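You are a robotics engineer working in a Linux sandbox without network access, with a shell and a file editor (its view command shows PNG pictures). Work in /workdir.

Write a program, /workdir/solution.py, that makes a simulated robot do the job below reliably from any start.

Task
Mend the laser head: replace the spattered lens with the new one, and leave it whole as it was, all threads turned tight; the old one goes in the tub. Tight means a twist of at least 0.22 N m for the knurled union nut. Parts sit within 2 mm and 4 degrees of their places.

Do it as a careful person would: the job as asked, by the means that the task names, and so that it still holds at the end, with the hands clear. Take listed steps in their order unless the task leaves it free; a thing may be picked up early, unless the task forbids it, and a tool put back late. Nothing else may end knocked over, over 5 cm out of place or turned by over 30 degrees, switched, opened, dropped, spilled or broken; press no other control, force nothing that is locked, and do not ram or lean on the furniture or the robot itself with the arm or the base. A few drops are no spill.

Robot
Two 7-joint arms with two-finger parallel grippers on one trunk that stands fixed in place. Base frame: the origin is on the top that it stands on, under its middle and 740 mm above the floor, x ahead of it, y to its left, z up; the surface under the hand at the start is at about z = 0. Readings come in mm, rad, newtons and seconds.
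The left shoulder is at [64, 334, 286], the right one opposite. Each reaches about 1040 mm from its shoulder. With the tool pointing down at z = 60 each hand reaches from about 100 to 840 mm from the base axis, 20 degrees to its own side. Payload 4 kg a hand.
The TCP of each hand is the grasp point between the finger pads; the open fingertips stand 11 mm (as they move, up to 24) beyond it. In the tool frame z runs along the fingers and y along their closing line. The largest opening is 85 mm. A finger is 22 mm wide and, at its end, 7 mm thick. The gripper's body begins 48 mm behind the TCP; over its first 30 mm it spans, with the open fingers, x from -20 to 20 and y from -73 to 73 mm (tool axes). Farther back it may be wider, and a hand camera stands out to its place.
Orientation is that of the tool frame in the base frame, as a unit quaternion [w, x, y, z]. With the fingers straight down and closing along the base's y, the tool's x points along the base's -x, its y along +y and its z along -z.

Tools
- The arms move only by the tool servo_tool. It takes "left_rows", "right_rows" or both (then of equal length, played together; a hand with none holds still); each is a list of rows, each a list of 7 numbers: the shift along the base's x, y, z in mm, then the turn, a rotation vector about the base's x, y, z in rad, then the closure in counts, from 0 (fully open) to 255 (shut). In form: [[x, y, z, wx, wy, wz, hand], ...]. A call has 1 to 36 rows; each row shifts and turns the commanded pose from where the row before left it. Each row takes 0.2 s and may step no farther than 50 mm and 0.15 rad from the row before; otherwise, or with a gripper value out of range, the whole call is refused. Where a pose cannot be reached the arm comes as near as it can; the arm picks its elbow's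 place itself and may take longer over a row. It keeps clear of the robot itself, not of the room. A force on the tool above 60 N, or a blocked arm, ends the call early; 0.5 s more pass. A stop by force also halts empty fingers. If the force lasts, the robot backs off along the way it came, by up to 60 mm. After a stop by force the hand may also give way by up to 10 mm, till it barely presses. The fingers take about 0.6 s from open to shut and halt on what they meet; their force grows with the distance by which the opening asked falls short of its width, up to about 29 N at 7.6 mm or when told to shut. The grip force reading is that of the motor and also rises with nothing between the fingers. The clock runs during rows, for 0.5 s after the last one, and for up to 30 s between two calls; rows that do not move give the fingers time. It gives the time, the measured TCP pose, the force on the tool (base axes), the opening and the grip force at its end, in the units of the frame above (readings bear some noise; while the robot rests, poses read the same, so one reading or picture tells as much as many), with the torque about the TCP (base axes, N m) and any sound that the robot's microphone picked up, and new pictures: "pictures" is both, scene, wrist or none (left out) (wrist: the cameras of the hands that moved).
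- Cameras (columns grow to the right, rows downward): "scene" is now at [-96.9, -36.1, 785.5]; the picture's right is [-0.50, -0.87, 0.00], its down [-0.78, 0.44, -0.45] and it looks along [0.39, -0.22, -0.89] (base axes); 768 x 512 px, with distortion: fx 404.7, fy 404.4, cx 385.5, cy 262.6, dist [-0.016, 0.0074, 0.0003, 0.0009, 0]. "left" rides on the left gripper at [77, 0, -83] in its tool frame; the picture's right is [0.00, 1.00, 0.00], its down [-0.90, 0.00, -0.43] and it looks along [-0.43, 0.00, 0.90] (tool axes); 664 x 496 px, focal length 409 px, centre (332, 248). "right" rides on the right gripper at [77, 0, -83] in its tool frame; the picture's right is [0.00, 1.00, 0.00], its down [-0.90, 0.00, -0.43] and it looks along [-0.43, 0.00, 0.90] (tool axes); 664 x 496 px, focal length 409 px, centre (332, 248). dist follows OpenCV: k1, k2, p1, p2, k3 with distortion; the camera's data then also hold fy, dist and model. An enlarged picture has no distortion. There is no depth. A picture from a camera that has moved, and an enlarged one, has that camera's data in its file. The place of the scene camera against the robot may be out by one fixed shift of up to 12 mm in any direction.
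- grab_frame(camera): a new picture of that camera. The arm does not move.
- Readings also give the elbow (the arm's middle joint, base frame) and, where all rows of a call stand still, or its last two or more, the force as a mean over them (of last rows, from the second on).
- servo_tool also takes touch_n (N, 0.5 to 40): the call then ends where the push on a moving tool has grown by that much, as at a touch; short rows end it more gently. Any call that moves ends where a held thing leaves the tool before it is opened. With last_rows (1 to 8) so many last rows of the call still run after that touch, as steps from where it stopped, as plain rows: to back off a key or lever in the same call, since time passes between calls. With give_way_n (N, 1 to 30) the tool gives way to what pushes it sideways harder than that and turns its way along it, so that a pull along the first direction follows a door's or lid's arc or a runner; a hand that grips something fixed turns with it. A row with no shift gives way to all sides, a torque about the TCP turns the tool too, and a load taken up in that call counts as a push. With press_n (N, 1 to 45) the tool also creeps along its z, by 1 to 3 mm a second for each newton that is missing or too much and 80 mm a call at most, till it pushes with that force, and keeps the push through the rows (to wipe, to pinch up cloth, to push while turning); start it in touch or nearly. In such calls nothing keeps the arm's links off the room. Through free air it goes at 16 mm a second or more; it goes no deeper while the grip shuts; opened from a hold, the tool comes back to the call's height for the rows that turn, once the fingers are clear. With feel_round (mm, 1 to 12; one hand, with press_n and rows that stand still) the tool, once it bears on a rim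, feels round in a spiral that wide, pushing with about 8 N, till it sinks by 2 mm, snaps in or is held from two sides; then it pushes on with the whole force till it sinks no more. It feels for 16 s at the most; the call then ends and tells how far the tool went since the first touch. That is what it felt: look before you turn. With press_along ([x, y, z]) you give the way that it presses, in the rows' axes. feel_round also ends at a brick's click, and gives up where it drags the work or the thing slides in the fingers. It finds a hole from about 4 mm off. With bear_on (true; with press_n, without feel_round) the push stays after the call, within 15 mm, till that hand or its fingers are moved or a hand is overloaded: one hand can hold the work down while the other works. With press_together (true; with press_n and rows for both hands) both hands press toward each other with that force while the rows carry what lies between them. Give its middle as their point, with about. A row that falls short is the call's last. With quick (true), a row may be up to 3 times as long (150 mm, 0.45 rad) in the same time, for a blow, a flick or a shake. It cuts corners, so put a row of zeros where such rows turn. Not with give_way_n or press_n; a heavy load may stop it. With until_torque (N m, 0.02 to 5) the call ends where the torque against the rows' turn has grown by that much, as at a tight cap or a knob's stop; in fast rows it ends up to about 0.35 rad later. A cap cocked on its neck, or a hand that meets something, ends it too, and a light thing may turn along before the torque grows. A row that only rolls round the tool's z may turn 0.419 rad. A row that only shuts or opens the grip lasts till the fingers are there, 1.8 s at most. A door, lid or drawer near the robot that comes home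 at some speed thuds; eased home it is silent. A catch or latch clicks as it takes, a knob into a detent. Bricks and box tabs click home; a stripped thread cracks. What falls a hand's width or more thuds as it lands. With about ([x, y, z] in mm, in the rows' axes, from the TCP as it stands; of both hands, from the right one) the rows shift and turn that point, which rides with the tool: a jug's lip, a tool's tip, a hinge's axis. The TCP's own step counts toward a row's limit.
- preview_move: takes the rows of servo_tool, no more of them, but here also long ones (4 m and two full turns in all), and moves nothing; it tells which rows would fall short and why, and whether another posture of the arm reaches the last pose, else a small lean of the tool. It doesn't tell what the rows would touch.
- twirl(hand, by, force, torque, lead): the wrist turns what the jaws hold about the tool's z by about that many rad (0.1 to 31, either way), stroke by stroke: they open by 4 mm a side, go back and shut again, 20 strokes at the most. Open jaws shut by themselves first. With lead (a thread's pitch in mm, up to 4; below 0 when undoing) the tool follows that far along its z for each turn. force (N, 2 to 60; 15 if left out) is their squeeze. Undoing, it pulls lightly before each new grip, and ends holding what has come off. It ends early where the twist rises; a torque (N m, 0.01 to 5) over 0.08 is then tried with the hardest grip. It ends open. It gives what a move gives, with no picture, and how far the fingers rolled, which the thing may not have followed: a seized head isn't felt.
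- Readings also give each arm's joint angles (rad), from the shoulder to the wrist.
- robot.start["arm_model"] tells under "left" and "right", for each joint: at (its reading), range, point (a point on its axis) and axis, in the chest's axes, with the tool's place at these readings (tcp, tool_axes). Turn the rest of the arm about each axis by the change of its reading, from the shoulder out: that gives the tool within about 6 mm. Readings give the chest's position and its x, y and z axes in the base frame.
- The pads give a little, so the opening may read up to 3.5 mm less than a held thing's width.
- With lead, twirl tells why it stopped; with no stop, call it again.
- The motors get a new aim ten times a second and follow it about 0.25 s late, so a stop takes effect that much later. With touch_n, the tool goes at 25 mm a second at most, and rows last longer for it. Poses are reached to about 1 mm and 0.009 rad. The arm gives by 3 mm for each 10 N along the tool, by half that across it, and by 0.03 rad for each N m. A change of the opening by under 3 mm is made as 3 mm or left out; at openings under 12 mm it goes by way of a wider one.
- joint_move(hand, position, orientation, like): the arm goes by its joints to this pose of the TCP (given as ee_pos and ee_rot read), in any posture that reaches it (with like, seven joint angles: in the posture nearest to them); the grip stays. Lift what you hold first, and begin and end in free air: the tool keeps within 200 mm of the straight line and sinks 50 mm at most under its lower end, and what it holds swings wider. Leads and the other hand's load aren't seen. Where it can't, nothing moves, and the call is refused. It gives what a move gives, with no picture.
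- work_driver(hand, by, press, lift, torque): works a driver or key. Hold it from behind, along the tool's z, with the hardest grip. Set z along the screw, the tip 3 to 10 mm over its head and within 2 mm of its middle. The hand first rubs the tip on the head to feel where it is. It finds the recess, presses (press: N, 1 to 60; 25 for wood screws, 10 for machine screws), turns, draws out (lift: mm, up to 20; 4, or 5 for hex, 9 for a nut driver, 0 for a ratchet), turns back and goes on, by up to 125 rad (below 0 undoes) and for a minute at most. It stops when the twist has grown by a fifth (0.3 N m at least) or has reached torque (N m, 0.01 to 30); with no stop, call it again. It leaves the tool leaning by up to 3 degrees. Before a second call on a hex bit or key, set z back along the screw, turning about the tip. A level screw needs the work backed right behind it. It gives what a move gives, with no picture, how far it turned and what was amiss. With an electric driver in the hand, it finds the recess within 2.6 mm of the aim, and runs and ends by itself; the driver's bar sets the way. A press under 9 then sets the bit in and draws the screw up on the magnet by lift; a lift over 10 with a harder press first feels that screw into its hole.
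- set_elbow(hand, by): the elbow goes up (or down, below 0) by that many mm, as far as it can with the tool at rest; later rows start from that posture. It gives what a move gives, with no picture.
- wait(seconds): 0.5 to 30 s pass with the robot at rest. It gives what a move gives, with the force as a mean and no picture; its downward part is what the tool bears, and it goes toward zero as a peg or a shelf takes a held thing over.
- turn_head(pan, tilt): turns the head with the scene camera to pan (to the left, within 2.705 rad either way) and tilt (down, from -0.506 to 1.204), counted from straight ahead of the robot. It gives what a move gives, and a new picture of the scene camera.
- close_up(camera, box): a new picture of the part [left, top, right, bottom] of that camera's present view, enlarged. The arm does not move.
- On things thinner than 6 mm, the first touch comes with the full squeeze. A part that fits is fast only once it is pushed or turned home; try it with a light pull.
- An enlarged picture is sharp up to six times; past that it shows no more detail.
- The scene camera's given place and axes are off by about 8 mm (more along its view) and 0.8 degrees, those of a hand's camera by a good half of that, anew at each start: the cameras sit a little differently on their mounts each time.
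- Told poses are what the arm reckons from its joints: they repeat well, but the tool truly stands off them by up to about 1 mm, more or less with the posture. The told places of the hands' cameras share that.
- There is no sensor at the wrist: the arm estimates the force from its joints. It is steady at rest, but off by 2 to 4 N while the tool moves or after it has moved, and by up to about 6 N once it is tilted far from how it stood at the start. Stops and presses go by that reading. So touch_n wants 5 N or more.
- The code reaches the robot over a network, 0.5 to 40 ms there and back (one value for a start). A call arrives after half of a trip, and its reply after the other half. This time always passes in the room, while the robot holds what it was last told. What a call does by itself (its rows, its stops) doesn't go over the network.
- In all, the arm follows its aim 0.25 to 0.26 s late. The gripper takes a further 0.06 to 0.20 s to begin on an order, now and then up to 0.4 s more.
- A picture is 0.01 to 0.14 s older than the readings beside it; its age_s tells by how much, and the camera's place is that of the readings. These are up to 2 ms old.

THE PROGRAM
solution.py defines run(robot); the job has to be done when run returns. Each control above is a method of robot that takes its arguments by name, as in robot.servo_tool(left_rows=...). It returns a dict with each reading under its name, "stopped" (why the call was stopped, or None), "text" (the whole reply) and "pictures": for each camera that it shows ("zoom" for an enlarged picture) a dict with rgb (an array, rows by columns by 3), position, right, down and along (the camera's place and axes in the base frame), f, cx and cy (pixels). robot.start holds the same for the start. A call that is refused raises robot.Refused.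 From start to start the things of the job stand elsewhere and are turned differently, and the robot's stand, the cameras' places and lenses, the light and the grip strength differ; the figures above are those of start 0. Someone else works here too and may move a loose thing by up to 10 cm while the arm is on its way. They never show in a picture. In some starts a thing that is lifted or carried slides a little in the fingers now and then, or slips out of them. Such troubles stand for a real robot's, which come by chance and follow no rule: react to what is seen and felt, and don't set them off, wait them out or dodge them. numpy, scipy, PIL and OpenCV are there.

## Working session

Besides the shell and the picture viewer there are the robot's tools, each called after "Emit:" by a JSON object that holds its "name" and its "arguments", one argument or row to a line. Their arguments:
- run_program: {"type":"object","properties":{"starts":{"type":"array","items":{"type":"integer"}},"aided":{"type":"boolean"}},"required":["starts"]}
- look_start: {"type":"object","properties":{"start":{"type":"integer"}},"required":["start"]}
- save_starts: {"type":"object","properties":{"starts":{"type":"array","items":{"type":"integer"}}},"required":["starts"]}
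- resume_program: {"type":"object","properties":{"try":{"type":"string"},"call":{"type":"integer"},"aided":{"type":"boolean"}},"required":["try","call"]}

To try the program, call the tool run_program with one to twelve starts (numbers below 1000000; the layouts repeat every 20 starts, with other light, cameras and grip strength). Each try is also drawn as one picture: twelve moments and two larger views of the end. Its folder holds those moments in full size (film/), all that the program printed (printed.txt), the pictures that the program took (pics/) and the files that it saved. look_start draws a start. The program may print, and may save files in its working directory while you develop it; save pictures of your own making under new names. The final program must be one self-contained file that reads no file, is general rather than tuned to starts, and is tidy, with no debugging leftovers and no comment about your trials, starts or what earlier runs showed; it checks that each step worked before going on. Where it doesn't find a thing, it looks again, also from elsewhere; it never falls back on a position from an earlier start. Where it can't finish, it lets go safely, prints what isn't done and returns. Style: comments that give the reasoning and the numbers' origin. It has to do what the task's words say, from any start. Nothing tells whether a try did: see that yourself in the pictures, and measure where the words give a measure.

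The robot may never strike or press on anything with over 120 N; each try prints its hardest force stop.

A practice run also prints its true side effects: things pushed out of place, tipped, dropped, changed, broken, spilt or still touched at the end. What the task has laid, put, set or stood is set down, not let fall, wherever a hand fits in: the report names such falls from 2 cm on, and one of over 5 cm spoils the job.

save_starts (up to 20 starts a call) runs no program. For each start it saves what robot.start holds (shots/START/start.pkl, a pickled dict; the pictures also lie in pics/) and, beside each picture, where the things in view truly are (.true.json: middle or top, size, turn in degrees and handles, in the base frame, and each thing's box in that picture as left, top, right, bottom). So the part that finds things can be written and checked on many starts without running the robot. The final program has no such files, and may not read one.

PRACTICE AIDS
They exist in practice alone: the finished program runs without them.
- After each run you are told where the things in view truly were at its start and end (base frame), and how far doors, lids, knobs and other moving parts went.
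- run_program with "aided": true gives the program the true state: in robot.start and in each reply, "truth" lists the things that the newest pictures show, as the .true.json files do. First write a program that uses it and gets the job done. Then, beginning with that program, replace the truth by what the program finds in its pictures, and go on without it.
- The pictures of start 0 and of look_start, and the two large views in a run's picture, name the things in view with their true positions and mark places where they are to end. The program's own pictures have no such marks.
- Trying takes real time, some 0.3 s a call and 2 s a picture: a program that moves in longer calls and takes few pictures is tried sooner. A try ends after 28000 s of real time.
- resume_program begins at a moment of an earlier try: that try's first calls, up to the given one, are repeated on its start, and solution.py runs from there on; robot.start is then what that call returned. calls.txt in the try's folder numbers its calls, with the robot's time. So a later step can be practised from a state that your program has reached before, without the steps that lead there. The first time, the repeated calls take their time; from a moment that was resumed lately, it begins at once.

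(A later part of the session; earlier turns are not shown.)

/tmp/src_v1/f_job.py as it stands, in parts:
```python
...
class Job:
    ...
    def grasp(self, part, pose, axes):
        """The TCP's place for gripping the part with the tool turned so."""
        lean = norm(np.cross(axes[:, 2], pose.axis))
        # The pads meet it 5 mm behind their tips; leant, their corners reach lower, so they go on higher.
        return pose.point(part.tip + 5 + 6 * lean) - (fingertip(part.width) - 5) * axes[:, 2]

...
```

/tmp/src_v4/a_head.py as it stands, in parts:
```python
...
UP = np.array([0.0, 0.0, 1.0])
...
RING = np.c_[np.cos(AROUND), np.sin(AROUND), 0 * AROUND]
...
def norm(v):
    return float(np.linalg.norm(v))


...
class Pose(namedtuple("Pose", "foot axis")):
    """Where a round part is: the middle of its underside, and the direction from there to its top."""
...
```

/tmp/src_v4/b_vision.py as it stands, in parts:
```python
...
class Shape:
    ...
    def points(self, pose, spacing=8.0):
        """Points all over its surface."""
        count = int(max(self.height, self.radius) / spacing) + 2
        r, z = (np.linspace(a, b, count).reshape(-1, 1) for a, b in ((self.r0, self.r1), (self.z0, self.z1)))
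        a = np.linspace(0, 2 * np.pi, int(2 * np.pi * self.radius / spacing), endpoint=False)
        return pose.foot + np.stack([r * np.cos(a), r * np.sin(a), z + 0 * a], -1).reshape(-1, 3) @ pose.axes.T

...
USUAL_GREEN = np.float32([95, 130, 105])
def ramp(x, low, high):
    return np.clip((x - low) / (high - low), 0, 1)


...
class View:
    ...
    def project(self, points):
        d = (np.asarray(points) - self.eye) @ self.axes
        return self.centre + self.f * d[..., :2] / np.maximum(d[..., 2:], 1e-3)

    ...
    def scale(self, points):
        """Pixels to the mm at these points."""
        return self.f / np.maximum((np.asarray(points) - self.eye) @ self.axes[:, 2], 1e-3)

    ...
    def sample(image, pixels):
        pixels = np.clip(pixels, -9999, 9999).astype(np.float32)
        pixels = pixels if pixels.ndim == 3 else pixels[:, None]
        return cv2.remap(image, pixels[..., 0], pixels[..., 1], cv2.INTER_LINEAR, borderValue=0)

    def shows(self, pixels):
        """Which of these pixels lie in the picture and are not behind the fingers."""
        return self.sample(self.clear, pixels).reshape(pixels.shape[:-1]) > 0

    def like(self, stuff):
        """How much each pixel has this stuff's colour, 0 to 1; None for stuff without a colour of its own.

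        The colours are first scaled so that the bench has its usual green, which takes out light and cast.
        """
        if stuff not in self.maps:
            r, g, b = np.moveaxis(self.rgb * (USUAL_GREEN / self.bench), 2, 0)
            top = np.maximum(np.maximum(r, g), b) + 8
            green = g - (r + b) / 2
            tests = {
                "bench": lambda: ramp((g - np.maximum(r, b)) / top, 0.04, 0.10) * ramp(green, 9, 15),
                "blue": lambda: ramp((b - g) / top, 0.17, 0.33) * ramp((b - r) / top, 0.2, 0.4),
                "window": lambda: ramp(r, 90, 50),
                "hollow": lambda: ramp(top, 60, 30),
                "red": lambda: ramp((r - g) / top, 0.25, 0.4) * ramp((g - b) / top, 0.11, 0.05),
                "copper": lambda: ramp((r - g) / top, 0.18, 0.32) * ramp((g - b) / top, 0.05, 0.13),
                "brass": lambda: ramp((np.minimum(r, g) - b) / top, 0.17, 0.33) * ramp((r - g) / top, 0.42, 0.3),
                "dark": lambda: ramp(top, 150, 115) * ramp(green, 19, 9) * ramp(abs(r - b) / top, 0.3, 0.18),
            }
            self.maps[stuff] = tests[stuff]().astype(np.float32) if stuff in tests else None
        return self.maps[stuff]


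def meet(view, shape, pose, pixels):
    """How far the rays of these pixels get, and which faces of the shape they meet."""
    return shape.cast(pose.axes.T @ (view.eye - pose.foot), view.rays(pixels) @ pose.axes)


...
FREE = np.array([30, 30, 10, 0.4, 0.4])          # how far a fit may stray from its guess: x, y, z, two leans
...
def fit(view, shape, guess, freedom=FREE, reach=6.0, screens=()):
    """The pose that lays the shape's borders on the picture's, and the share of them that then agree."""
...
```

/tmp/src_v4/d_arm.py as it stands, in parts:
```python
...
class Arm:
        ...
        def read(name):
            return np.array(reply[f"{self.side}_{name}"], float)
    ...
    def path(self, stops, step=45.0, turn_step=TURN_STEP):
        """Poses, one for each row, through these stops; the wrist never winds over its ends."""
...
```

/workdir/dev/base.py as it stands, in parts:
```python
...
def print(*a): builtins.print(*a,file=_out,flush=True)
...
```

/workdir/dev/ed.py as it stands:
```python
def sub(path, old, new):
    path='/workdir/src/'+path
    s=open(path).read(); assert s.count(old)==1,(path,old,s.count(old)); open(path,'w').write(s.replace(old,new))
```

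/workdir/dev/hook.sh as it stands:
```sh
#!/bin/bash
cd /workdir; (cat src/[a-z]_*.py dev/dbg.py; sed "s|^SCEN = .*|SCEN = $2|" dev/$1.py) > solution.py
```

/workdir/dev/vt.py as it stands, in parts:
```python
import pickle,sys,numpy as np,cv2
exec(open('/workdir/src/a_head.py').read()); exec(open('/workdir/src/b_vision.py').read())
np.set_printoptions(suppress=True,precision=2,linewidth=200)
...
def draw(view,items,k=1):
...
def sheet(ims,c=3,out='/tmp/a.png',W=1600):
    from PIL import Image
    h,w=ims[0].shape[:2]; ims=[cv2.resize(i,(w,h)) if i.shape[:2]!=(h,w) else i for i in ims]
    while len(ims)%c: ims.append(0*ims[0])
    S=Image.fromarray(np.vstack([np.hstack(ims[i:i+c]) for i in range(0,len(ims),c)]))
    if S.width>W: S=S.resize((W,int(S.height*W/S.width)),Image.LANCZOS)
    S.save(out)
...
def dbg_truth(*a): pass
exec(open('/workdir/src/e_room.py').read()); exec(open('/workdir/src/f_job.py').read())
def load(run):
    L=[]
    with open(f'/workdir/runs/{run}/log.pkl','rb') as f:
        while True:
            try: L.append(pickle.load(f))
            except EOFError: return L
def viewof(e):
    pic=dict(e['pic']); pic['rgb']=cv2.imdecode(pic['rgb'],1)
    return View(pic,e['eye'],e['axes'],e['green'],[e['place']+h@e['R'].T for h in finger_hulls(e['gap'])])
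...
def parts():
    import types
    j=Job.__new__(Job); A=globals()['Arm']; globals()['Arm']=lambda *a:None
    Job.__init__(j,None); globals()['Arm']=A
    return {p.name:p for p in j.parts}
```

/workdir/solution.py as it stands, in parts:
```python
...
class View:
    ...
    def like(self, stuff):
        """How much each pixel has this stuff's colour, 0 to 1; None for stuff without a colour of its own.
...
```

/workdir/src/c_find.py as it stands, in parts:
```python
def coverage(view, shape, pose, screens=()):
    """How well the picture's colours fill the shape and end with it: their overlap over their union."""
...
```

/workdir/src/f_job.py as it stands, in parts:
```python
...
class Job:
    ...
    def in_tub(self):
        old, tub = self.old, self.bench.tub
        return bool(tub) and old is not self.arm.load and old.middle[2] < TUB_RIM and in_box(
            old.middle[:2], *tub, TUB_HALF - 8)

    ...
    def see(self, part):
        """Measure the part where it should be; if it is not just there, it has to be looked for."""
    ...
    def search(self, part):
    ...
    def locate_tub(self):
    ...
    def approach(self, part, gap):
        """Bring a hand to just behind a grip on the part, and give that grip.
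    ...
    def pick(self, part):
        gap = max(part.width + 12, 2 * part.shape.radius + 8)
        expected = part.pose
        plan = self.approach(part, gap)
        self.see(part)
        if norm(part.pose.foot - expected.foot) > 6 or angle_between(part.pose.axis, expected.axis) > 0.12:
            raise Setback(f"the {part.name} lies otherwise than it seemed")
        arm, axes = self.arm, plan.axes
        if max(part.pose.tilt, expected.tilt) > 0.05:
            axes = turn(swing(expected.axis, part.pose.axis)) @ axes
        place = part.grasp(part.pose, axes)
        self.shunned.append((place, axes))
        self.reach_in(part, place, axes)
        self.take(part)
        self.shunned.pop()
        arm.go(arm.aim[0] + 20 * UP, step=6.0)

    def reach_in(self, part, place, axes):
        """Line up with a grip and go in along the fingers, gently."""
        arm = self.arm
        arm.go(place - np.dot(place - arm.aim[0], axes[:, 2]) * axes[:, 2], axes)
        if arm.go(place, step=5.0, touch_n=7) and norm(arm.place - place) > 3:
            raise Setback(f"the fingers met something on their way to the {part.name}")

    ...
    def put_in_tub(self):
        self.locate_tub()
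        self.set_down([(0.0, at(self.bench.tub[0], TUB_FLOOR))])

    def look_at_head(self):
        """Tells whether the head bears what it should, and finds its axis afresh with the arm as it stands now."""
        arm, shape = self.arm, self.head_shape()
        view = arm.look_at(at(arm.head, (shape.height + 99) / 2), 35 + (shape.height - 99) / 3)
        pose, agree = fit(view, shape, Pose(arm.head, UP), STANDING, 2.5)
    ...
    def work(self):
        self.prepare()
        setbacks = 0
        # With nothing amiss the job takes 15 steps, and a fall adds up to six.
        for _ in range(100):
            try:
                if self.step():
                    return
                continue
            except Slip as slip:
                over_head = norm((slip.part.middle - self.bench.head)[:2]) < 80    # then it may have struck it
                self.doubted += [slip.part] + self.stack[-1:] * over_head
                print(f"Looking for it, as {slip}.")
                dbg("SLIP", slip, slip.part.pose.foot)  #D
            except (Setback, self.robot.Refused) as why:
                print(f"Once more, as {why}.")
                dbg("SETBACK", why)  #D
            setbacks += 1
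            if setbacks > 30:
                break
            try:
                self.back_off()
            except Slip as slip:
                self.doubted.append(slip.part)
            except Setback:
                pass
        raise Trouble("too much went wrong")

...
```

View /tmp/a.png

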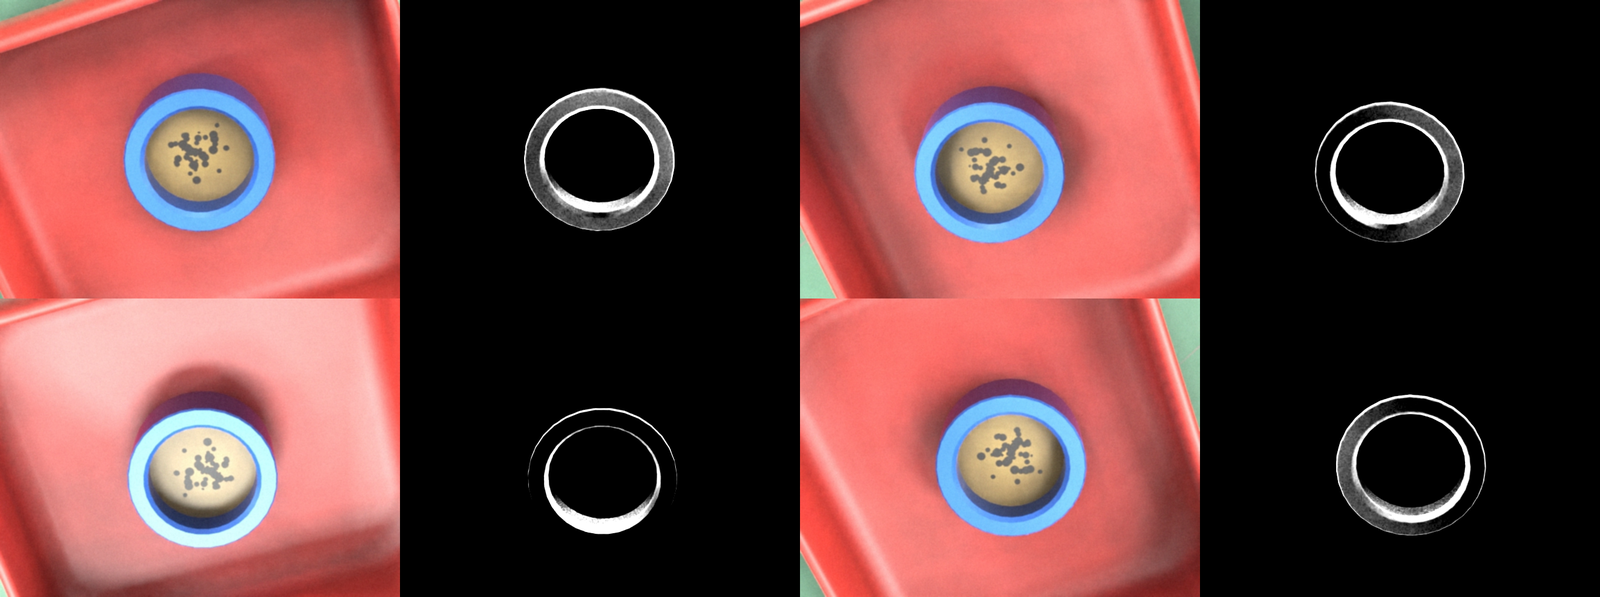

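```bash
cd /workdir; nproc; cat > /tmp/m2.py <<'EOF'
exec(open('/workdir/dev/vt.py').read())
import glob,os
from multiprocessing import Pool
def one(run):
    out=[]
    try: L=load(run)
    except Exception as ex: return out
    for i,e in enumerate(L):
        if not isinstance(e,dict) or 'tag' not in e or 'poses' not in e: continue
        for t in e['truth'] or []:
            if 'lens' in t['name'] and 'centre' in t and t.get('tilt',0)<3:
                out.append((run,i,e['tag'],t['name'],np.array(t['centre'],float),e))
    return out
if __name__=='__main__':
    runs=sorted(os.path.basename(os.path.dirname(p)) for p in glob.glob('/workdir/runs/*/log.pkl'))
    runs=[r for r in runs if int(r[:3])>=15]
    print(len(runs)); import collections
    keep=[]
    for r in runs:
        o=one(r); c=collections.Counter()
        for x in o:
            v=x[5]; 
            if x[2] in('close_view','see','check_grip','look_at_head') or True:
                k=(x[2],x[3],int(x[4][2]>50)); c[k]+=1
                if c[k]<=3: keep.append(x)
    print(len(keep),collections.Counter((x[2],x[3]) for x in keep))
    pickle.dump(keep,open('/tmp/lens.pkl','wb'))
EOF
python3 /tmp/m2.py; ls -la /tmp/lens.pkl
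```

```text
2
45
1388 Counter({('check_grip', 'spattered lens'): 167, ('check_grip', 'new lens'): 163, ('look_about', 'new lens'): 143, ('look_about', 'spattered lens'): 137, ('calibrate', 'new lens'): 105, ('examine', 'spattered lens'): 95, ('examine', 'new lens'): 92, ('close_view', 'spattered lens'): 81, ('close_view', 'new lens'): 79, ('look_at_head', 'new lens'): 56, ('look_round', 'spattered lens'): 52, ('look_round', 'new lens'): 50, ('find_head', 'new lens'): 35, ('search', 'spattered lens'): 32, ('search', 'new lens'): 30, ('look_at_head', 'spattered lens'): 29, ('locate_tub', 'new lens'): 20, ('locate_tub', 'spattered lens'): 20, ('_run', 'new lens'): 2})
-rw-r--r-- 1 agent agent 131439387 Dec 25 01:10 /tmp/lens.pkl
```

```bash
cd /workdir; cat > /tmp/m3.py <<'EOF'
exec(open('/workdir/dev/vt.py').read())
K=pickle.load(open('/tmp/lens.pkl','rb')); P=parts()
rows=[]
for run,i,tag,name,c,e in K:
    if tag not in('check_grip','examine','close_view','look_at_head'): continue
    v=viewof(e); p=P[name]; g=Pose(c-7.5*UP,UP)
    if v.scale(c)<3 or v.shows(v.project(p.shape.points(g))).mean()<0.5: continue
    if tag=='look_at_head' and e['poses'].get('nozzle') and e['poses']['nozzle'][0][2]>100: continue
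    pose,agree=fit(v,p.shape,g,FREE,2.5)
    if norm(pose.foot-g.foot)>3 or pose.tilt>0.06: pose=g
    cov=coverage(v,p.shape,pose)
    d=dict(run=run,i=i,tag=tag,name=name,agree=agree,cov=cov,bench=v.bench,z=c[2],pose=tuple(pose),e=e)
    for nm,r,z in (('face',15.7,15),('out',17.95,8),('in',13.1,11.5),('glass',7,7.2),('round',22,0)):
        w=pose.foot+r*RING+z*UP; px=v.project(w); far,_=meet(v,p.shape,pose,px); ok=(far>np.linalg.norm(w-v.eye,axis=1)-1)&v.shows(px)
        d[nm]=v.sample(v.rgb,px[ok])[:,0] if ok.any() else np.zeros((0,3))
    rows.append(d)
pickle.dump(rows,open('/tmp/rows.pkl','wb')); print(len(rows))
rows.sort(key=lambda d:min(d['agree'],d['cov']))
for d in rows[:45]: print(d['run'],d['i'],d['tag'],d['name'][:3],d['z'],'%.2f %.2f'%(d['agree'],d['cov']),d['bench'],*[np.median(d[k],0).round() for k in('face','glass','out')])
EOF
python3 /tmp/m3.py 2>&1 | grep -v Warn | cut -c1-190
```

```text
  return _methods._mean(a, axis=axis, dtype=dtype,
  ret = um.true_divide(
293
018_start0 17 check_grip spa 107.0 0.00 0.01 [ 95. 122. 100.] [36. 38. 36.] [32. 35. 33.] [36. 41. 36.]
018_start0 18 check_grip spa 107.0 0.00 0.00 [ 95. 122. 100.] [191. 157.  95.] [109.  91.  64.] [119. 120. 132.]
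018_start3 17 check_grip spa 107.0 0.00 0.01 [139. 190. 157.] [55. 61. 58.] [49. 58. 53.] [73. 82. 78.]
018_start3 18 check_grip spa 107.0 0.00 0.00 [139. 190. 157.] [252. 250. 150.] [166. 154. 111.] [nan nan nan]
019_start10 18 check_grip spa 107.0 0.00 0.00 [ 96. 131. 108.] [234. 217. 130.] [119. 109.  76.] [141. 141. 146.]
019_start11 17 check_grip spa 107.0 0.00 0.01 [100. 142. 120.] [38. 43. 42.] [31. 38. 36.] [36. 45. 44.]
019_start13 17 check_grip spa 107.0 0.00 0.01 [ 87. 114.  88.] [27. 31. 25.] [26. 29. 24.] [28. 32. 27.]
019_start13 18 check_grip spa 107.0 0.00 0.00 [ 87. 114.  88.] [223. 193. 111.] [99. 85. 57.] [118. 112. 108.]
019_start14 17 check_grip spa 107.0 0.00 0.02 [75. 92. 70.] [42. 39. 35.] [32. 33. 28.] [37. 36. 31.]
019_start14 18 check_grip spa 107.0 0.00 0.00 [75. 92. 70.] [145. 110.  56.] [77. 66. 50.] [72. 70. 82.]
019_start7 18 check_grip spa 107.0 0.00 0.00 [103. 144. 118.] [242. 234. 162.] [139. 125.  88.] [116. 124. 138.]
019_start8 17 check_grip spa 107.0 0.00 0.01 [100. 136. 112.] [37. 43. 39.] [35. 41. 38.] [43. 50. 46.]
019_start8 18 check_grip spa 107.0 0.00 0.00 [100. 136. 112.] [213. 204. 132.] [119. 108.  75.] [126. 120.  99.]
021_start13 17 check_grip spa 107.0 0.00 0.01 [ 87. 113.  88.] [31. 35. 29.] [29. 30. 27.] [33. 38. 32.]
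021_start13 18 check_grip spa 107.0 0.00 0.00 [ 87. 113.  88.] [253. 239. 131.] [108.  94.  65.] [123. 113.  99.]
021_start19 17 check_grip spa 107.0 0.00 0.01 [ 99. 130. 101.] [43. 47. 41.] [42. 46. 40.] [53. 57. 51.]
023_start0 17 check_grip spa 107.0 0.00 0.01 [ 96. 122. 100.] [34. 36. 34.] [33. 37. 33.] [40. 45. 40.]
023_start0 18 check_grip spa 107.0 0.00 0.00 [ 96. 122. 100.] [226. 184.  97.] [98. 83. 59.] [ 92.  93. 104.]
023_start3 17 check_grip spa 107.0 0.00 0.01 [139. 190. 157.] [52. 58. 55.] [47. 55. 52.] [51. 61. 56.]
023_start3 21 check_grip spa 107.0 0.00 0.01 [134. 185. 152.] [55. 61. 60.] [50. 57. 54.] [54. 64. 62.]
024_start0 18 check_grip spa 107.0 0.00 0.00 [ 96. 123. 100.] [218. 187. 107.] [109.  96.  69.] [120. 122. 136.]
024_start3 17 check_grip spa 107.0 0.00 0.01 [139. 190. 157.] [52. 59. 56.] [48. 55. 52.] [54. 63. 60.]
018_start2 17 check_grip spa 107.0 0.09 0.01 [ 95. 129. 104.] [39. 43. 40.] [34. 40. 37.] [41. 47. 44.]
021_start4 17 check_grip spa 107.0 0.10 0.02 [ 85. 111.  88.] [27. 27. 25.] [22. 25. 22.] [25. 28. 25.]
019_start12 17 check_grip spa 107.0 0.08 0.02 [ 76. 105.  82.] [31. 35. 32.] [27. 32. 28.] [29. 35. 32.]
019_start9 17 check_grip spa 107.0 0.09 0.02 [104. 134. 104.] [42. 42. 39.] [35. 39. 33.] [38. 42. 36.]
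021_start18 17 check_grip spa 107.0 0.11 0.02 [107. 139. 111.] [52. 54. 50.] [45. 49. 44.] [52. 58. 53.]
019_start15 17 check_grip spa 107.0 0.10 0.02 [ 89. 121. 100.] [34. 37. 35.] [31. 36. 34.] [35. 40. 38.]
023_start9 17 check_grip spa 107.0 0.11 0.03 [104. 134. 104.] [39. 40. 37.] [32. 37. 31.] [35. 40. 36.]
023_start6 17 check_grip spa 107.0 0.11 0.03 [108. 143. 113.] [43. 46. 42.] [37. 41. 36.] [42. 49. 45.]
019_start6 17 check_grip spa 107.0 0.12 0.04 [108. 143. 113.] [41. 44. 40.] [36. 41. 36.] [41. 48. 42.]
019_start4 17 check_grip spa 107.0 0.12 0.04 [ 85. 111.  88.] [29. 30. 28.] [25. 28. 25.] [28. 33. 30.]
018_start5 17 check_grip spa 107.0 0.12 0.04 [110. 148. 117.] [44. 48. 43.] [36. 43. 38.] [52. 59. 55.]
019_start16 17 check_grip spa 107.0 0.11 0.04 [ 98. 134. 110.] [33. 37. 36.] [28. 35. 32.] [34. 40. 37.]
018_start3 25 examine spa 107.0 0.17 0.04 [140. 195. 160.] [252. 248. 135.] [238. 216. 136.] [118. 139. 200.]
021_start14 17 check_grip spa 107.0 0.11 0.05 [74. 92. 69.] [37. 36. 31.] [31. 31. 27.] [43. 43. 38.]
021_start17 17 check_grip spa 107.0 0.12 0.05 [ 82. 112.  91.] [31. 35. 32.] [25. 30. 28.] [27. 33. 30.]
018_start1 17 check_grip spa 107.0 0.11 0.05 [ 77. 104.  85.] [40. 42. 42.] [29. 34. 33.] [35. 42. 41.]
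023_start3 25 close_view spa 107.0 0.15 0.09 [132. 183. 151.] [223. 211. 123.] [252. 233. 129.] [ 97. 117. 165.]
019_start11 45 examine new 107.0 0.17 0.10 [ 92. 133. 111.] [163. 148.  80.] [187. 173.  96.] [ 60.  78. 109.]
024_start3 22 close_view spa 107.0 0.19 0.10 [132. 182. 150.] [245. 210. 133.] [252. 232. 140.] [102. 131. 194.]
023_start3 24 close_view spa 107.0 0.18 0.10 [132. 183. 151.] [246. 213. 116.] [253. 232. 144.] [109. 136. 198.]
019_start7 22 examine spa 107.0 0.18 0.10 [108. 147. 122.] [195. 167.  89.] [201. 176. 100.] [ 81. 102. 145.]
019_start12 22 examine spa 107.0 0.19 0.10 [70. 97. 76.] [166. 144.  72.] [174. 153.  85.] [ 64.  83. 114.]
018_start3 22 examine spa 107.0 0.18 0.10 [131. 180. 148.] [245. 227. 141.] [249. 227. 144.] [ 98. 126. 190.]
```

```bash
cd /workdir; cat > /tmp/m4.py <<'EOF'
exec(open('/workdir/dev/vt.py').read())
rows=pickle.load(open('/tmp/rows.pkl','rb'))
rows=[d for d in rows if len(d['face']) and np.median(d['face'],0)[2]>np.median(d['face'],0)[0]+20]
pickle.dump(rows,open('/tmp/rows2.pkl','wb')); print(len(rows))
rows.sort(key=lambda d:min(d['agree'],d['cov']))
for d in rows[:32]: print(d['run'],d['i'],d['tag'],d['name'][:3],d['z'],'%.2f %.2f'%(d['agree'],d['cov']),d['bench'],*[np.median(d[k],0).round() for k in('face','glass','out') if len(d[k])])
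print()
g=[d for d in rows if d['name'][0]=='n' and len(d['glass'])]
g.sort(key=lambda d:-np.median(d['glass'],0)[2])
for d in g[:25]: print(d['run'],d['i'],d['tag'],d['name'][:3],d['z'],'%.2f %.2f'%(d['agree'],d['cov']),d['bench'],*[np.median(d[k],0).round() for k in('face','glass','round') if len(d[k])])
EOF
python3 /tmp/m4.py 2>&1 | cut -c1-190
```

```text
206
027_start3 5 close_view spa 12.0 0.64 0.55 [141. 196. 161.] [110. 173. 253.] [193. 167. 123.] [119.  69. 113.]
028_start3 5 close_view spa 12.0 0.64 0.55 [142. 197. 162.] [107. 171. 253.] [188. 162. 122.] [120.  69. 118.]
027_start3 1 close_view spa 12.0 0.80 0.62 [129. 178. 146.] [102. 177. 254.] [196. 165. 113.] [110.  79. 133.]
028_start3 1 close_view spa 12.0 0.80 0.62 [129. 178. 146.] [103. 179. 254.] [196. 165. 113.] [102.  77. 136.]
018_start2 32 examine spa 12.0 0.69 0.72 [ 90. 125.  99.] [ 48.  85. 153.] [100.  84.  57.] [56. 32. 57.]
019_start7 32 examine spa 12.0 0.70 0.75 [119. 164. 135.] [ 60. 106. 188.] [121. 102.  70.] [71. 45. 82.]
021_start19 32 close_view spa 12.0 0.71 0.74 [113. 149. 116.] [ 51.  89. 158.] [106.  84.  51.] [68. 43. 72.]
021_start4 63 close_view spa 12.0 0.71 0.76 [ 81. 107.  84.] [ 50.  85. 151.] [102.  80.  51.] [69. 35. 59.]
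018_start0 43 examine spa 12.0 0.71 0.78 [ 84. 109.  88.] [ 52.  87. 161.] [101.  79.  53.] [67. 40. 73.]
021_start18 32 close_view spa 12.0 0.71 0.74 [108. 139. 111.] [ 61. 100. 176.] [126.  99.  65.] [69. 40. 71.]
021_start4 32 close_view spa 12.0 0.71 0.74 [ 90. 119.  94.] [ 41.  72. 133.] [91. 71. 43.] [57. 32. 56.]
023_start0 34 close_view spa 12.0 0.71 0.77 [ 99. 127. 104.] [ 51.  87. 161.] [101.  79.  52.] [67. 40. 72.]
019_start13 32 examine spa 12.0 0.71 0.76 [ 95. 123.  95.] [ 46.  80. 141.] [99. 77. 49.] [62. 35. 60.]
021_start13 32 close_view spa 12.0 0.71 0.76 [ 95. 122.  94.] [ 44.  76. 135.] [93. 72. 45.] [59. 33. 58.]
028_start3 4 close_view spa 12.0 0.71 0.72 [142. 197. 162.] [ 92. 152. 253.] [170. 144. 103.] [133.  94. 160.]
024_start0 32 close_view spa 12.0 0.71 0.77 [ 93. 119.  97.] [ 50.  84. 155.] [99. 77. 50.] [64. 37. 67.]
019_start10 32 examine spa 12.0 0.72 0.75 [104. 142. 117.] [ 50.  91. 164.] [101.  83.  55.] [59. 39. 72.]
021_start4 39 close_view new 8.0 0.72 0.77 [ 83. 110.  87.] [ 53.  85. 149.] [131. 155. 153.] [25. 40. 49.]
027_start3 4 close_view spa 12.0 0.73 0.72 [141. 196. 161.] [ 92. 154. 253.] [173. 145. 100.] [132.  96. 169.]
019_start8 32 examine spa 12.0 0.72 0.76 [ 95. 129. 106.] [ 51.  89. 163.] [101.  83.  56.] [61. 38. 68.]
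019_start15 56 examine spa 12.0 0.73 0.78 [ 92. 126. 104.] [ 54.  93. 168.] [98. 82. 58.] [72. 38. 68.]
023_start3 103 close_view spa 12.0 0.73 0.76 [129. 178. 146.] [ 79. 138. 249.] [156. 132.  91.] [ 93.  63. 109.]
019_start9 32 examine spa 12.0 0.74 0.76 [101. 131. 101.] [ 54.  88. 151.] [105.  82.  53.] [59. 35. 61.]
018_start5 32 examine spa 12.0 0.75 0.78 [111. 151. 119.] [ 58. 107. 187.] [121. 101.  63.] [72. 48. 79.]
019_start15 32 examine spa 12.0 0.75 0.77 [ 91. 125. 103.] [ 42.  78. 146.] [87. 71. 47.] [55. 34. 64.]
019_start6 32 examine spa 12.0 0.75 0.79 [112. 149. 118.] [ 57.  98. 172.] [115.  93.  60.] [63. 39. 68.]
021_start14 56 close_view spa 12.0 0.75 0.80 [ 81. 100.  76.] [ 63. 100. 170.] [101.  76.  49.] [79. 45. 73.]
018_start3 49 examine spa 12.0 0.75 0.77 [134. 186. 153.] [ 85. 146. 253.] [165. 141.  99.] [ 94.  63. 111.]
024_start3 32 close_view spa 12.0 0.75 0.77 [129. 178. 146.] [ 73. 129. 232.] [145. 121.  81.] [ 81.  57. 101.]
019_start12 32 examine spa 12.0 0.75 0.78 [ 79. 110.  86.] [ 41.  75. 135.] [87. 73. 46.] [44. 29. 53.]
023_start6 32 close_view spa 12.0 0.75 0.79 [108. 144. 113.] [ 53.  92. 162.] [103.  83.  54.] [60. 37. 65.]
019_start11 32 examine spa 12.0 0.76 0.78 [ 98. 140. 117.] [ 51.  98. 181.] [108.  94.  63.] [60. 42. 76.]

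018_start3 75 examine new 107.0 0.88 0.88 [136. 188. 156.] [ 89. 149. 253.] [205. 253. 254.] [208. 214. 207.]
018_start3 76 look_at_head new 107.0 0.86 0.88 [136. 188. 156.] [ 82. 137. 239.] [187. 235. 239.] [201. 206. 199.]
019_start13 39 look_at_head new 107.0 0.78 0.89 [ 83. 108.  83.] [ 56.  95. 163.] [232. 237. 232.] [151. 144. 135.]
018_start5 39 look_at_head new 107.0 0.86 0.91 [ 95. 131. 102.] [ 74. 125. 212.] [186. 231. 224.] [175. 179. 168.]
018_start3 73 check_grip new 130.0 0.96 0.89 [136. 188. 156.] [ 63. 112. 196.] [170. 218. 223.] [157. 164. 163.]
021_start13 45 look_at_head new 107.0 0.87 0.88 [ 91. 117.  91.] [ 54.  90. 157.] [212. 221. 216.] [149. 142. 133.]
018_start3 74 check_grip new 116.0 0.96 0.92 [136. 188. 156.] [ 61. 106. 185.] [163. 209. 213.] [136. 148. 174.]
019_start13 38 examine new 107.0 0.78 0.89 [ 83. 108.  83.] [ 51.  86. 150.] [211. 216. 211.] [138. 133. 124.]
018_start5 38 examine new 107.0 0.87 0.90 [ 95. 131. 102.] [ 69. 117. 200.] [174. 216. 209.] [170. 175. 166.]
021_start18 39 look_at_head new 107.0 0.85 0.88 [104. 136. 108.] [ 77. 122. 204.] [179. 211. 207.] [184. 179. 169.]
019_start10 38 examine new 107.0 0.84 0.89 [ 90. 125. 102.] [ 69. 116. 201.] [164. 204. 207.] [189. 189. 181.]
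019_start7 108 look_at_head new 107.0 0.84 0.85 [121. 165. 139.] [ 69. 114. 197.] [162. 201. 204.] [158. 163. 162.]
021_start13 44 close_view new 107.0 0.85 0.89 [ 91. 117.  91.] [ 50.  84. 146.] [200. 208. 203.] [130. 124. 115.]
019_start11 38 examine new 107.0 0.87 0.90 [ 88. 127. 106.] [ 56. 104. 191.] [148. 193. 200.] [150. 159. 156.]
019_start10 39 look_at_head new 107.0 0.84 0.89 [ 90. 125. 102.] [ 65. 111. 194.] [157. 195. 198.] [178. 179. 172.]
021_start18 38 close_view new 107.0 0.84 0.89 [104. 136. 108.] [ 72. 115. 193.] [169. 199. 196.] [176. 171. 163.]
021_start19 44 look_at_head new 107.0 0.82 0.90 [101. 135. 105.] [ 64. 107. 184.] [166. 200. 194.] [174. 168. 159.]
018_start2 38 examine new 107.0 0.90 0.89 [ 87. 118.  95.] [ 65. 106. 181.] [151. 189. 188.] [155. 157. 151.]
019_start11 39 look_at_head new 107.0 0.86 0.90 [ 88. 127. 106.] [ 51.  95. 178.] [139. 181. 187.] [142. 149. 145.]
021_start19 43 close_view new 107.0 0.82 0.90 [101. 135. 105.] [ 59.  99. 172.] [156. 188. 183.] [163. 162. 152.]
019_start9 17 check_grip new 8.0 0.80 0.79 [104. 134. 104.] [106. 144. 218.] [169. 190. 183.] [77. 94. 75.]
019_start16 38 examine new 107.0 0.82 0.87 [104. 143. 118.] [ 65. 113. 196.] [140. 178. 181.] [150. 156. 151.]
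024_start0 39 look_at_head new 107.0 0.84 0.91 [ 95. 123. 100.] [ 59.  97. 175.] [149. 176. 179.] [167. 160. 159.]
018_start5 37 check_grip new 116.0 0.96 0.94 [ 95. 131. 102.] [ 54.  90. 152.] [148. 185. 179.] [130. 139. 146.]
019_start9 38 examine new 107.0 0.82 0.90 [ 81. 104.  80.] [ 61. 100. 171.] [156. 183. 177.] [181. 174. 162.]
```

```bash
cd /workdir; cat > /tmp/m5.py <<'EOF'
exec(open('/workdir/dev/vt.py').read())
rows=pickle.load(open('/tmp/rows2.pkl','rb')); P=parts()
L=load('028_start3')
for i in (10,11,12,13): rows.append(dict(run='028',i=i,tag='x',name='spattered lens',z=12,pose=(np.array([279.4,-86,4.2]),UP),e=L[i]))
def maps(v):
    r,g,b=np.moveaxis(v.rgb*(USUAL_GREEN/v.bench),2,0); top=np.maximum(np.maximum(r,g),b)+8; bg=(b-g)/top; br=(b-r)/top
    return dict(old=ramp(bg,.17,.33)*ramp(br,.2,.4),
      clip=np.maximum(ramp(bg,.17,.33),ramp(v.rgb[...,2],235,250))*ramp(br,.2,.4),
      clip2=np.maximum(ramp(bg,.17,.33)*ramp(br,-.15,0),ramp(v.rgb[...,2],235,250)*ramp(br,.2,.4)),
      two=np.maximum(ramp(bg,.17,.33)*ramp(br,-.15,0),ramp(bg,.03,.13)*ramp(br,.28,.42)),
      mean=ramp((bg+br)/2,.17,.33))
R={}
for d in rows:
    v=viewof(d['e']); p=P[d['name']]; g=Pose(*d['pose']); g2=Pose(g.foot+[1.5,-1.5,1],UP)
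    for k,m in maps(v).items():
        v.maps['blue']=m.astype(np.float32); pose,agree=fit(v,p.shape,g2,FREE,6.0); cov=coverage(v,p.shape,pose)
        R.setdefault(k,[]).append((agree,cov,*(pose.foot-g.foot),np.degrees(pose.tilt),d['z']==12,d['z']==107,d['tag']=='check_grip'))
for k,a in R.items():
    a=np.array(a,float); s=a[:,:2].min(1); print(k,'last',s[-4:])
    for nm,m in (('tub',a[:,6]>0),('head',a[:,7]>0),('grip',a[:,8]>0),('rest',a[:,6:].sum(1)==0)):
        print('   ',nm,m.sum(),'sure',np.percentile(s[m],[0,10,50]),'dxy',np.percentile(np.hypot(a[m,2],a[m,3]),[50,100]),'dz',np.percentile(a[m,4],[0,50,100]),'tilt',np.percentile(a[m,5],[50,100]))
K=pickle.load(open('/tmp/lens.pkl','rb')); ims=[]
W=[x for x in K if x[2]=='look_about' and x[3][0]=='s']
for x in [W[3],W[40],W[90]]+[(0,0,0,0,0,L[9])]:
    v=viewof(x[5]); M=maps(v); ims+=[np.clip(v.rgb,0,255).astype(np.uint8)]+[(np.dstack([M[k]]*3)*255).astype(np.uint8) for k in('old','two','mean')]
sheet(ims,c=4)
EOF
python3 /tmp/m5.py 2>&1 | cut -c1-190
```

```text
old last [0.41 0.32 0.2  0.3 ]
    tub 40 sure [0.2  0.53 0.71] dxy [0.   2.94] dz [-0.38  0.    1.97] tilt [ 0.66 11.62]
    head 69 sure [0.77 0.8  0.84] dxy [0.   0.05] dz [-0.01  0.    0.06] tilt [0.28 1.21]
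    grip 94 sure [0.79 0.85 0.91] dxy [0.   0.02] dz [-0.03  0.    0.02] tilt [0.31 1.37]
    rest 7 sure [0.72 0.79 0.89] dxy [0. 0.] dz [-0.  0.  0.] tilt [0.33 0.67]
clip last [0.71 0.71 0.23 0.7 ]
    tub 40 sure [0.23 0.71 0.73] dxy [0.   0.85] dz [-0.29  0.    1.56] tilt [0.63 1.1 ]
    head 69 sure [0.77 0.8  0.84] dxy [0.   0.05] dz [-0.01  0.    0.06] tilt [0.28 1.21]
    grip 94 sure [0.79 0.85 0.91] dxy [0.   0.02] dz [-0.03  0.    0.02] tilt [0.31 1.37]
    rest 7 sure [0.72 0.79 0.89] dxy [0. 0.] dz [-0.  0.  0.] tilt [0.33 0.67]
clip2 last [0.87 0.85 0.26 0.75]
    tub 40 sure [0.26 0.85 0.91] dxy [0.18 0.76] dz [-0.15  0.22  0.83] tilt [0.42 0.82]
    head 69 sure [0.78 0.81 0.85] dxy [0.05 0.15] dz [-0.12  0.05  0.19] tilt [0.24 0.92]
    grip 94 sure [0.79 0.9  0.93] dxy [0.01 0.08] dz [-0.07  0.    0.07] tilt [0.32 1.34]
    rest 7 sure [0.72 0.79 0.89] dxy [0.   0.02] dz [-0.01  0.    0.02] tilt [0.32 0.67]
two last [0.88 0.86 0.26 0.75]
    tub 40 sure [0.26 0.86 0.91] dxy [0.18 0.76] dz [-0.15  0.22  0.83] tilt [0.41 0.83]
    head 69 sure [0.82 0.84 0.89] dxy [0.04 0.2 ] dz [-0.28  0.02  0.18] tilt [0.24 1.06]
    grip 94 sure [0.84 0.91 0.95] dxy [0.03 0.13] dz [-0.11  0.01  0.16] tilt [0.3  1.34]
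    rest 7 sure [0.91 0.93 0.96] dxy [0.1  0.32] dz [-0.1   0.1   0.54] tilt [0.12 0.5 ]
mean last [0.81 0.74 0.25 0.72]
    tub 40 sure [0.25 0.76 0.86] dxy [0.14 0.81] dz [-0.21  0.16  0.51] tilt [0.41 0.79]
    head 69 sure [0.82 0.84 0.89] dxy [0.08 0.35] dz [-0.09  0.1   0.44] tilt [0.2  0.79]
    grip 94 sure [0.87 0.91 0.93] dxy [0.03 0.11] dz [-0.18  0.    0.07] tilt [0.32 1.38]
    rest 7 sure [0.93 0.94 0.96] dxy [0.1  0.32] dz [-0.11  0.09  0.54] tilt [0.12 0.5 ]
```

View /tmp/a.png

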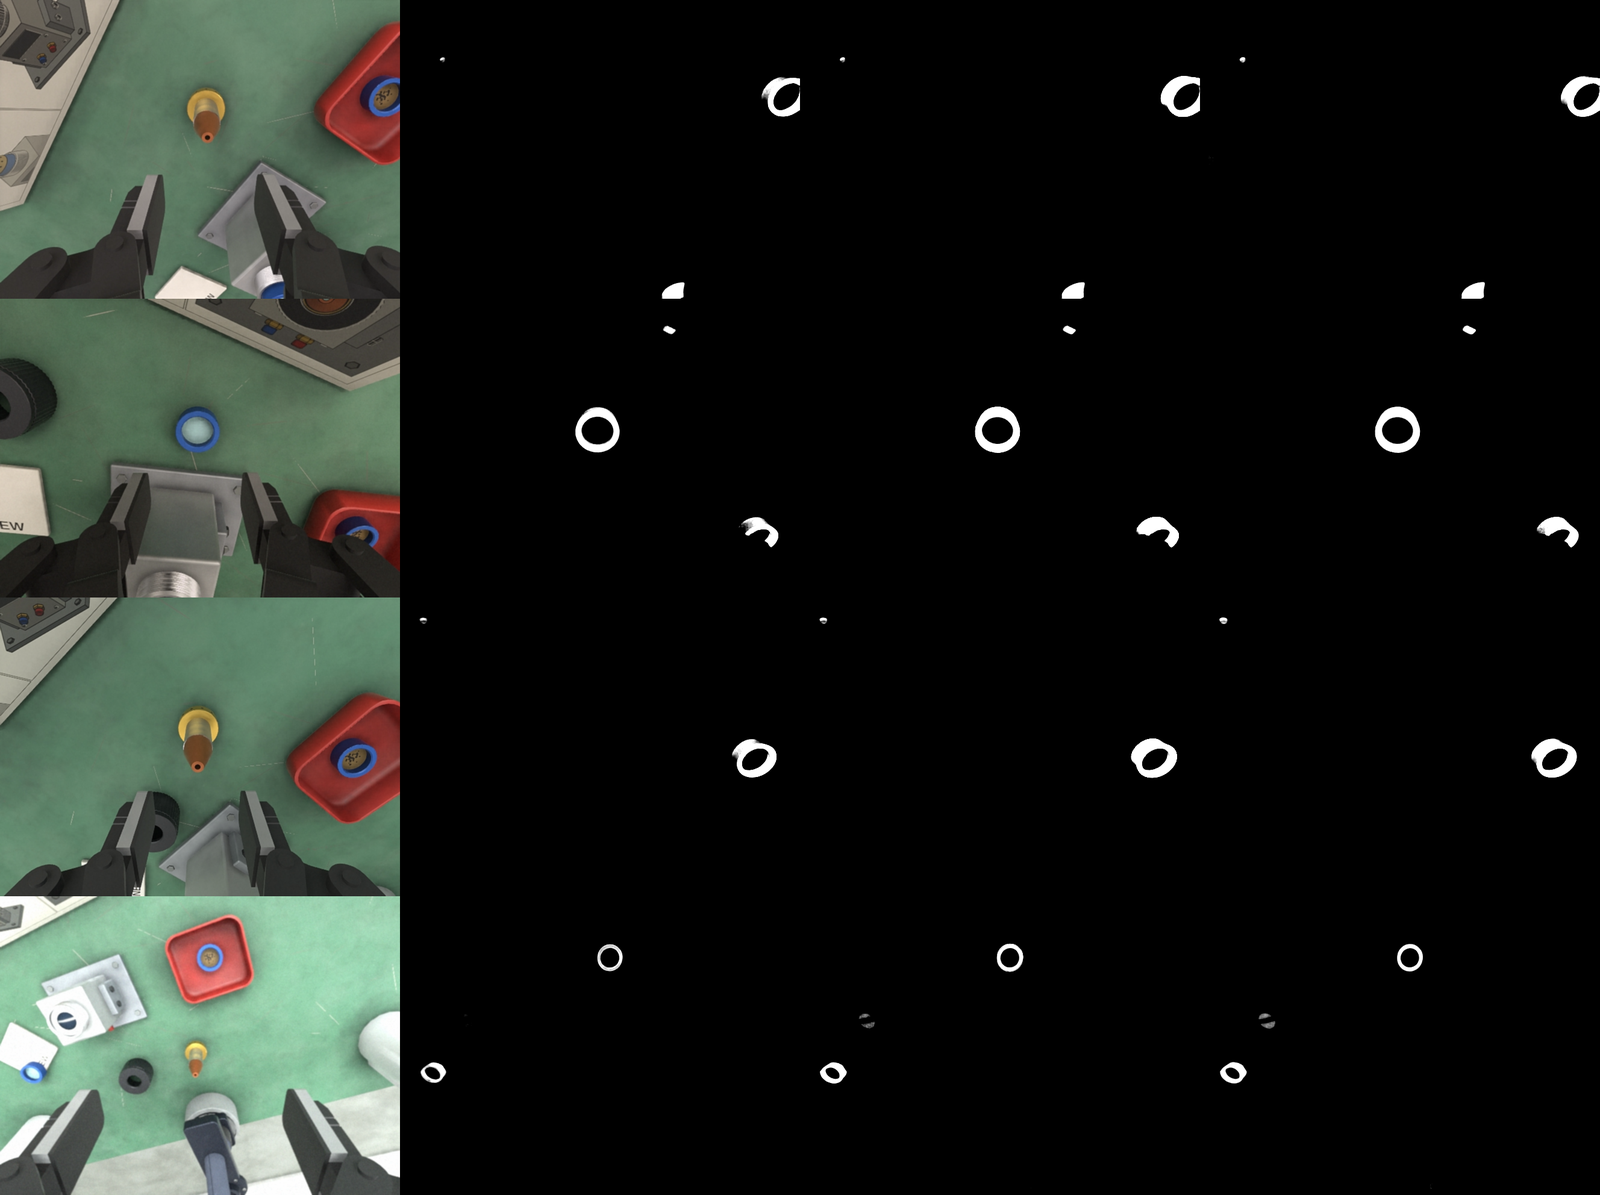

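```bash
cd /workdir; python3 - <<'EOF'
exec(open('/workdir/dev/ed.py').read())
sub('b_vision.py', """                "blue": lambda: ramp((b - g) / top, 0.17, 0.33) * ramp((b - r) / top, 0.2, 0.4),
""", """                # The lens's ring turns purple where it mirrors the tub, and cyan in glare or beside the bench.
                "blue": lambda: np.maximum(ramp((b - g) / top, 0.17, 0.33) * ramp((b - r) / top, -0.15, 0.0),
                                           ramp((b - g) / top, 0.03, 0.13) * ramp((b - r) / top, 0.28, 0.42)),
""")
sub('f_job.py', """        plan = self.approach(part, gap)
        self.see(part)
""", """        plan = self.approach(part, gap)
        self.shunned.append(plan[:2])    # until it has worked
        self.see(part)
""")
sub('f_job.py', """        place = part.grasp(part.pose, axes)
        self.shunned.append((place, axes))
        self.reach_in(part, place, axes)
""", """        self.reach_in(part, part.grasp(part.pose, axes), axes)
""")
sub('f_job.py', """            self.locate_tub()
            self.see(self.old)
            return self.in_tub()
""", """            self.locate_tub()
            try:
                self.see(self.old)
            except Setback:
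                self.search(self.old)
            return self.in_tub()
""")
EOF
dev/hook.sh x8 "('024_start3',176,[('new lens',[-69,45,3],3.14,0.0),('nozzle',[-64,-30,24],-1.57,1.1)])"; sed -i 's/if setbacks > 30:/if setbacks > 7:/' solution.py; python3 -c "import ast;ast.parse(open('solution.py').read())"
```

```text
(no output)
```

Emit:
{"name": "resume_program", "arguments": {
  "try": "024_start3",
  "call": 176,
  "aided": true
}}

```text
start 3: the program ran to its end; ended at 453 s after 88 calls; force stops 0; side effects: none; picture: runs/029_start3/film.png
truly, at the start (base frame, mm): new lens middle [198.0, 261.0, 14.0], turned -21.0 degrees; welding nozzle middle [275.0, 100.0, 150.0], turned -90.0 degrees; knurled union nut middle [275.0, 100.0, 114.0], turned -90.0 degrees; used tub top [275.0, -85.0, 4.0], turned -90.0 degrees; laser head leaflet middle [486.0, 160.0, 133.0], turned -86.0 degrees; optics pad middle [232.0, 258.0, 3.0], turned -55.0 degrees; tub middle [275.0, -85.0, 16.0], turned -90.0 degrees
truly, at the end (base frame, mm): new lens middle [290.0, -226.0, 8.0], turned -69.0 degrees; welding nozzle middle [145.0, -25.0, 42.0], turned -153.0 degrees; knurled union nut middle [135.0, 94.0, 18.0], turned -69.0 degrees; spattered lens middle [275.0, -85.0, 12.0], turned -75.0 degrees; used tub top [275.0, -85.0, 4.0], turned -90.0 degrees
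Not done: the new lens is not in its place on the head; the nozzle is not in its place on the head; the union nut is not in its place on the head; the union nut is not tight.
```

```bash
cd /workdir; grep -vE " pic |judge|best left [0-9.]+ .*\] 1$|elbow|raised|in hand" runs/029_start3/out.txt | cut -c1-170 | head -90
```

```text
   0.0 #2 leaflet 174 120 4.0
 321.4 #6 best right 2.73 [196.09 262.12  31.83] 0.03 [-0.03  0.04 -1.  ] 14
 328.5 #10 SEE new lens c [197.56 261.5   13.34] tilt 0.21 sure 0.91 ERR [-0.4  0.5 -0.7] true tilt 0
 334.5 #15 GRIP new lens c [197.74 261.84  33.38] tilt 0.48 sure 0.94 ERR [-0.3  0.8  0.4] true tilt 0
 350.9 #22 ROUND dropped new lens at [-69.  45.   3.] -> [-69.84  45.06   8.  ] 0
 364.6 #29 ROUGH new lens c [203.7  145.15   4.12] tilt 5.37 sure 0.88 ERR [-1.3  0.1 -3.9] true tilt 0
 375.3 #37 INSPECT new lens c [205.22 144.94   7.72] tilt 0.21 sure 0.94 ERR [ 0.2 -0.1 -0.3] true tilt 0
 386.4 #41 best right 8.49 [205.28 144.98  28.88] 1.77 [-0. -0. -1.] 3
 396.0 #45 SEE new lens c [204.71 144.63   7.51] tilt 0.23 sure 0.97 ERR [-0.3 -0.4 -0.5] true tilt 0
 402.0 #50 GRIP new lens c [204.64 144.65  28.14] tilt 0.21 sure 0.97 ERR [-0.4  0.7  0.1] true tilt 0
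 402.0 #51 best right -7.62 [ 289.52 -226.22   28.56] 0.08 [ 0.01  0.   -1.  ] 42
 412.4 #56 GRIP new lens c [ 290.56 -225.98   19.44] tilt 0.3 sure 0.98 ERR [0.6 0.  0.4] true tilt 0
 415.8 #58    stopped: stopped in row 9 (right hand): the force on the tool changed by as much as was asked; the commanded pose now lies on the row's line, as far 
 415.8 #58 set down new lens [ 290. -226.    0.] [0. 0. 1.] 0.44
 417.8 #61 SEE new lens c [ 289.8  -226.09    7.78] tilt 0.13 sure 0.97 ERR [-0.2 -0.1 -0.2] true tilt 0
 417.8 #61 ROUND ok new lens 66.9
 422.9 #65 best left 2.18 [144.36 -17.59  49.05] 0.1 [ 0.   -0.01 -1.  ] 15
 428.7 #69 SEE nozzle c [143.88 -17.78  40.9 ] tilt 0.33 sure 0.73 ERR [-0.1  1.2 -1.1] true tilt 0
 435.9 #74 GRIP nozzle c [144.55 -18.57  62.74] tilt 0.17 sure 0.85 ERR [0.6 0.4 0.7] true tilt 0
 435.9 #74 hook the left arm finds no way there
 435.9 #75 ROUND dropped nozzle at [-64. -30.  24.] -> [-131.29 -119.36   62.  ] 0
 435.9 #76 GRIP nozzle c [144.53 -18.51  62.64] tilt 0.19 sure 0.87 ERR [0.5 0.5 0.6] true tilt 0
 435.9 #77 best left -11.55 [143.98 -22.95  48.86] -0.22 [-0.   -0.01 -1.  ] 53
 440.3 #80 GRIP nozzle c [144.39 -23.76  53.24] tilt 0.4 sure 0.85 ERR [0.4 0.2 0.2] true tilt 0
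 443.5 #82    stopped: stopped in row 9 (left hand): the force on the tool changed by as much as was asked; the commanded pose now lies on the row's line, as far a
 443.5 #82 set down nozzle [144. -24.   0.] [-0. -0.  1.] 0.34
 445.9 #85 SEE nozzle c [145.11 -24.28  41.16] tilt 0.27 sure 0.65 ERR [ 0.1  0.7 -0.8] true tilt 0
 445.9 #85 ROUND ok nozzle 10.0
 452.5 #88 DONE ['the new lens is not in its place on the head', 'the nozzle is not in its place on the head', 'the union nut is not in its place on the head', 'the union
```

```bash
cd /workdir; grep " pic " runs/029_start3/out.txt | tail -6; cat > /tmp/m.py <<'EOF'
exec(open('/workdir/dev/vt.py').read())
L=load('029_start3'); ims=[]; P=parts()
for e in [e for e in L if e['tag']=='close_view'][-2:]:
    v=viewof(e); p=P['nozzle']; pose,agree=fit(v,p.shape,Pose(*e['poses']['nozzle']))
    print(agree,coverage(v,p.shape,pose))
    ims.append(draw(v,[(p.shape,pose)])); ims.append((np.dstack([v.like('copper'),v.like('brass'),v.like('bench')])*255).astype(np.uint8))
sheet(ims,c=4)
EOF
python3 /tmp/m.py; dev/hook.sh x8 "('024_start3',176,[('nozzle',[-70,-30,24],0.0,1.1),('nozzle',[-66,-30,24],1.57,1.1),('nozzle',[-66,-30,24],1.57,-1.1)])"; sed -i 's/if setbacks > 30:/if setbacks > 7:/' solution.py
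```

```text
 427.2 #67 pic 12 look_about
 428.7 #69 pic 13 close_view
 435.9 #74 pic 14 check_grip
 435.9 #76 pic 15 check_grip
 440.3 #80 pic 16 check_grip
 445.9 #85 pic 17 close_view
0.7204968944099379 0.8661082593958139
0.6521739130434783 0.8479024036361501
```

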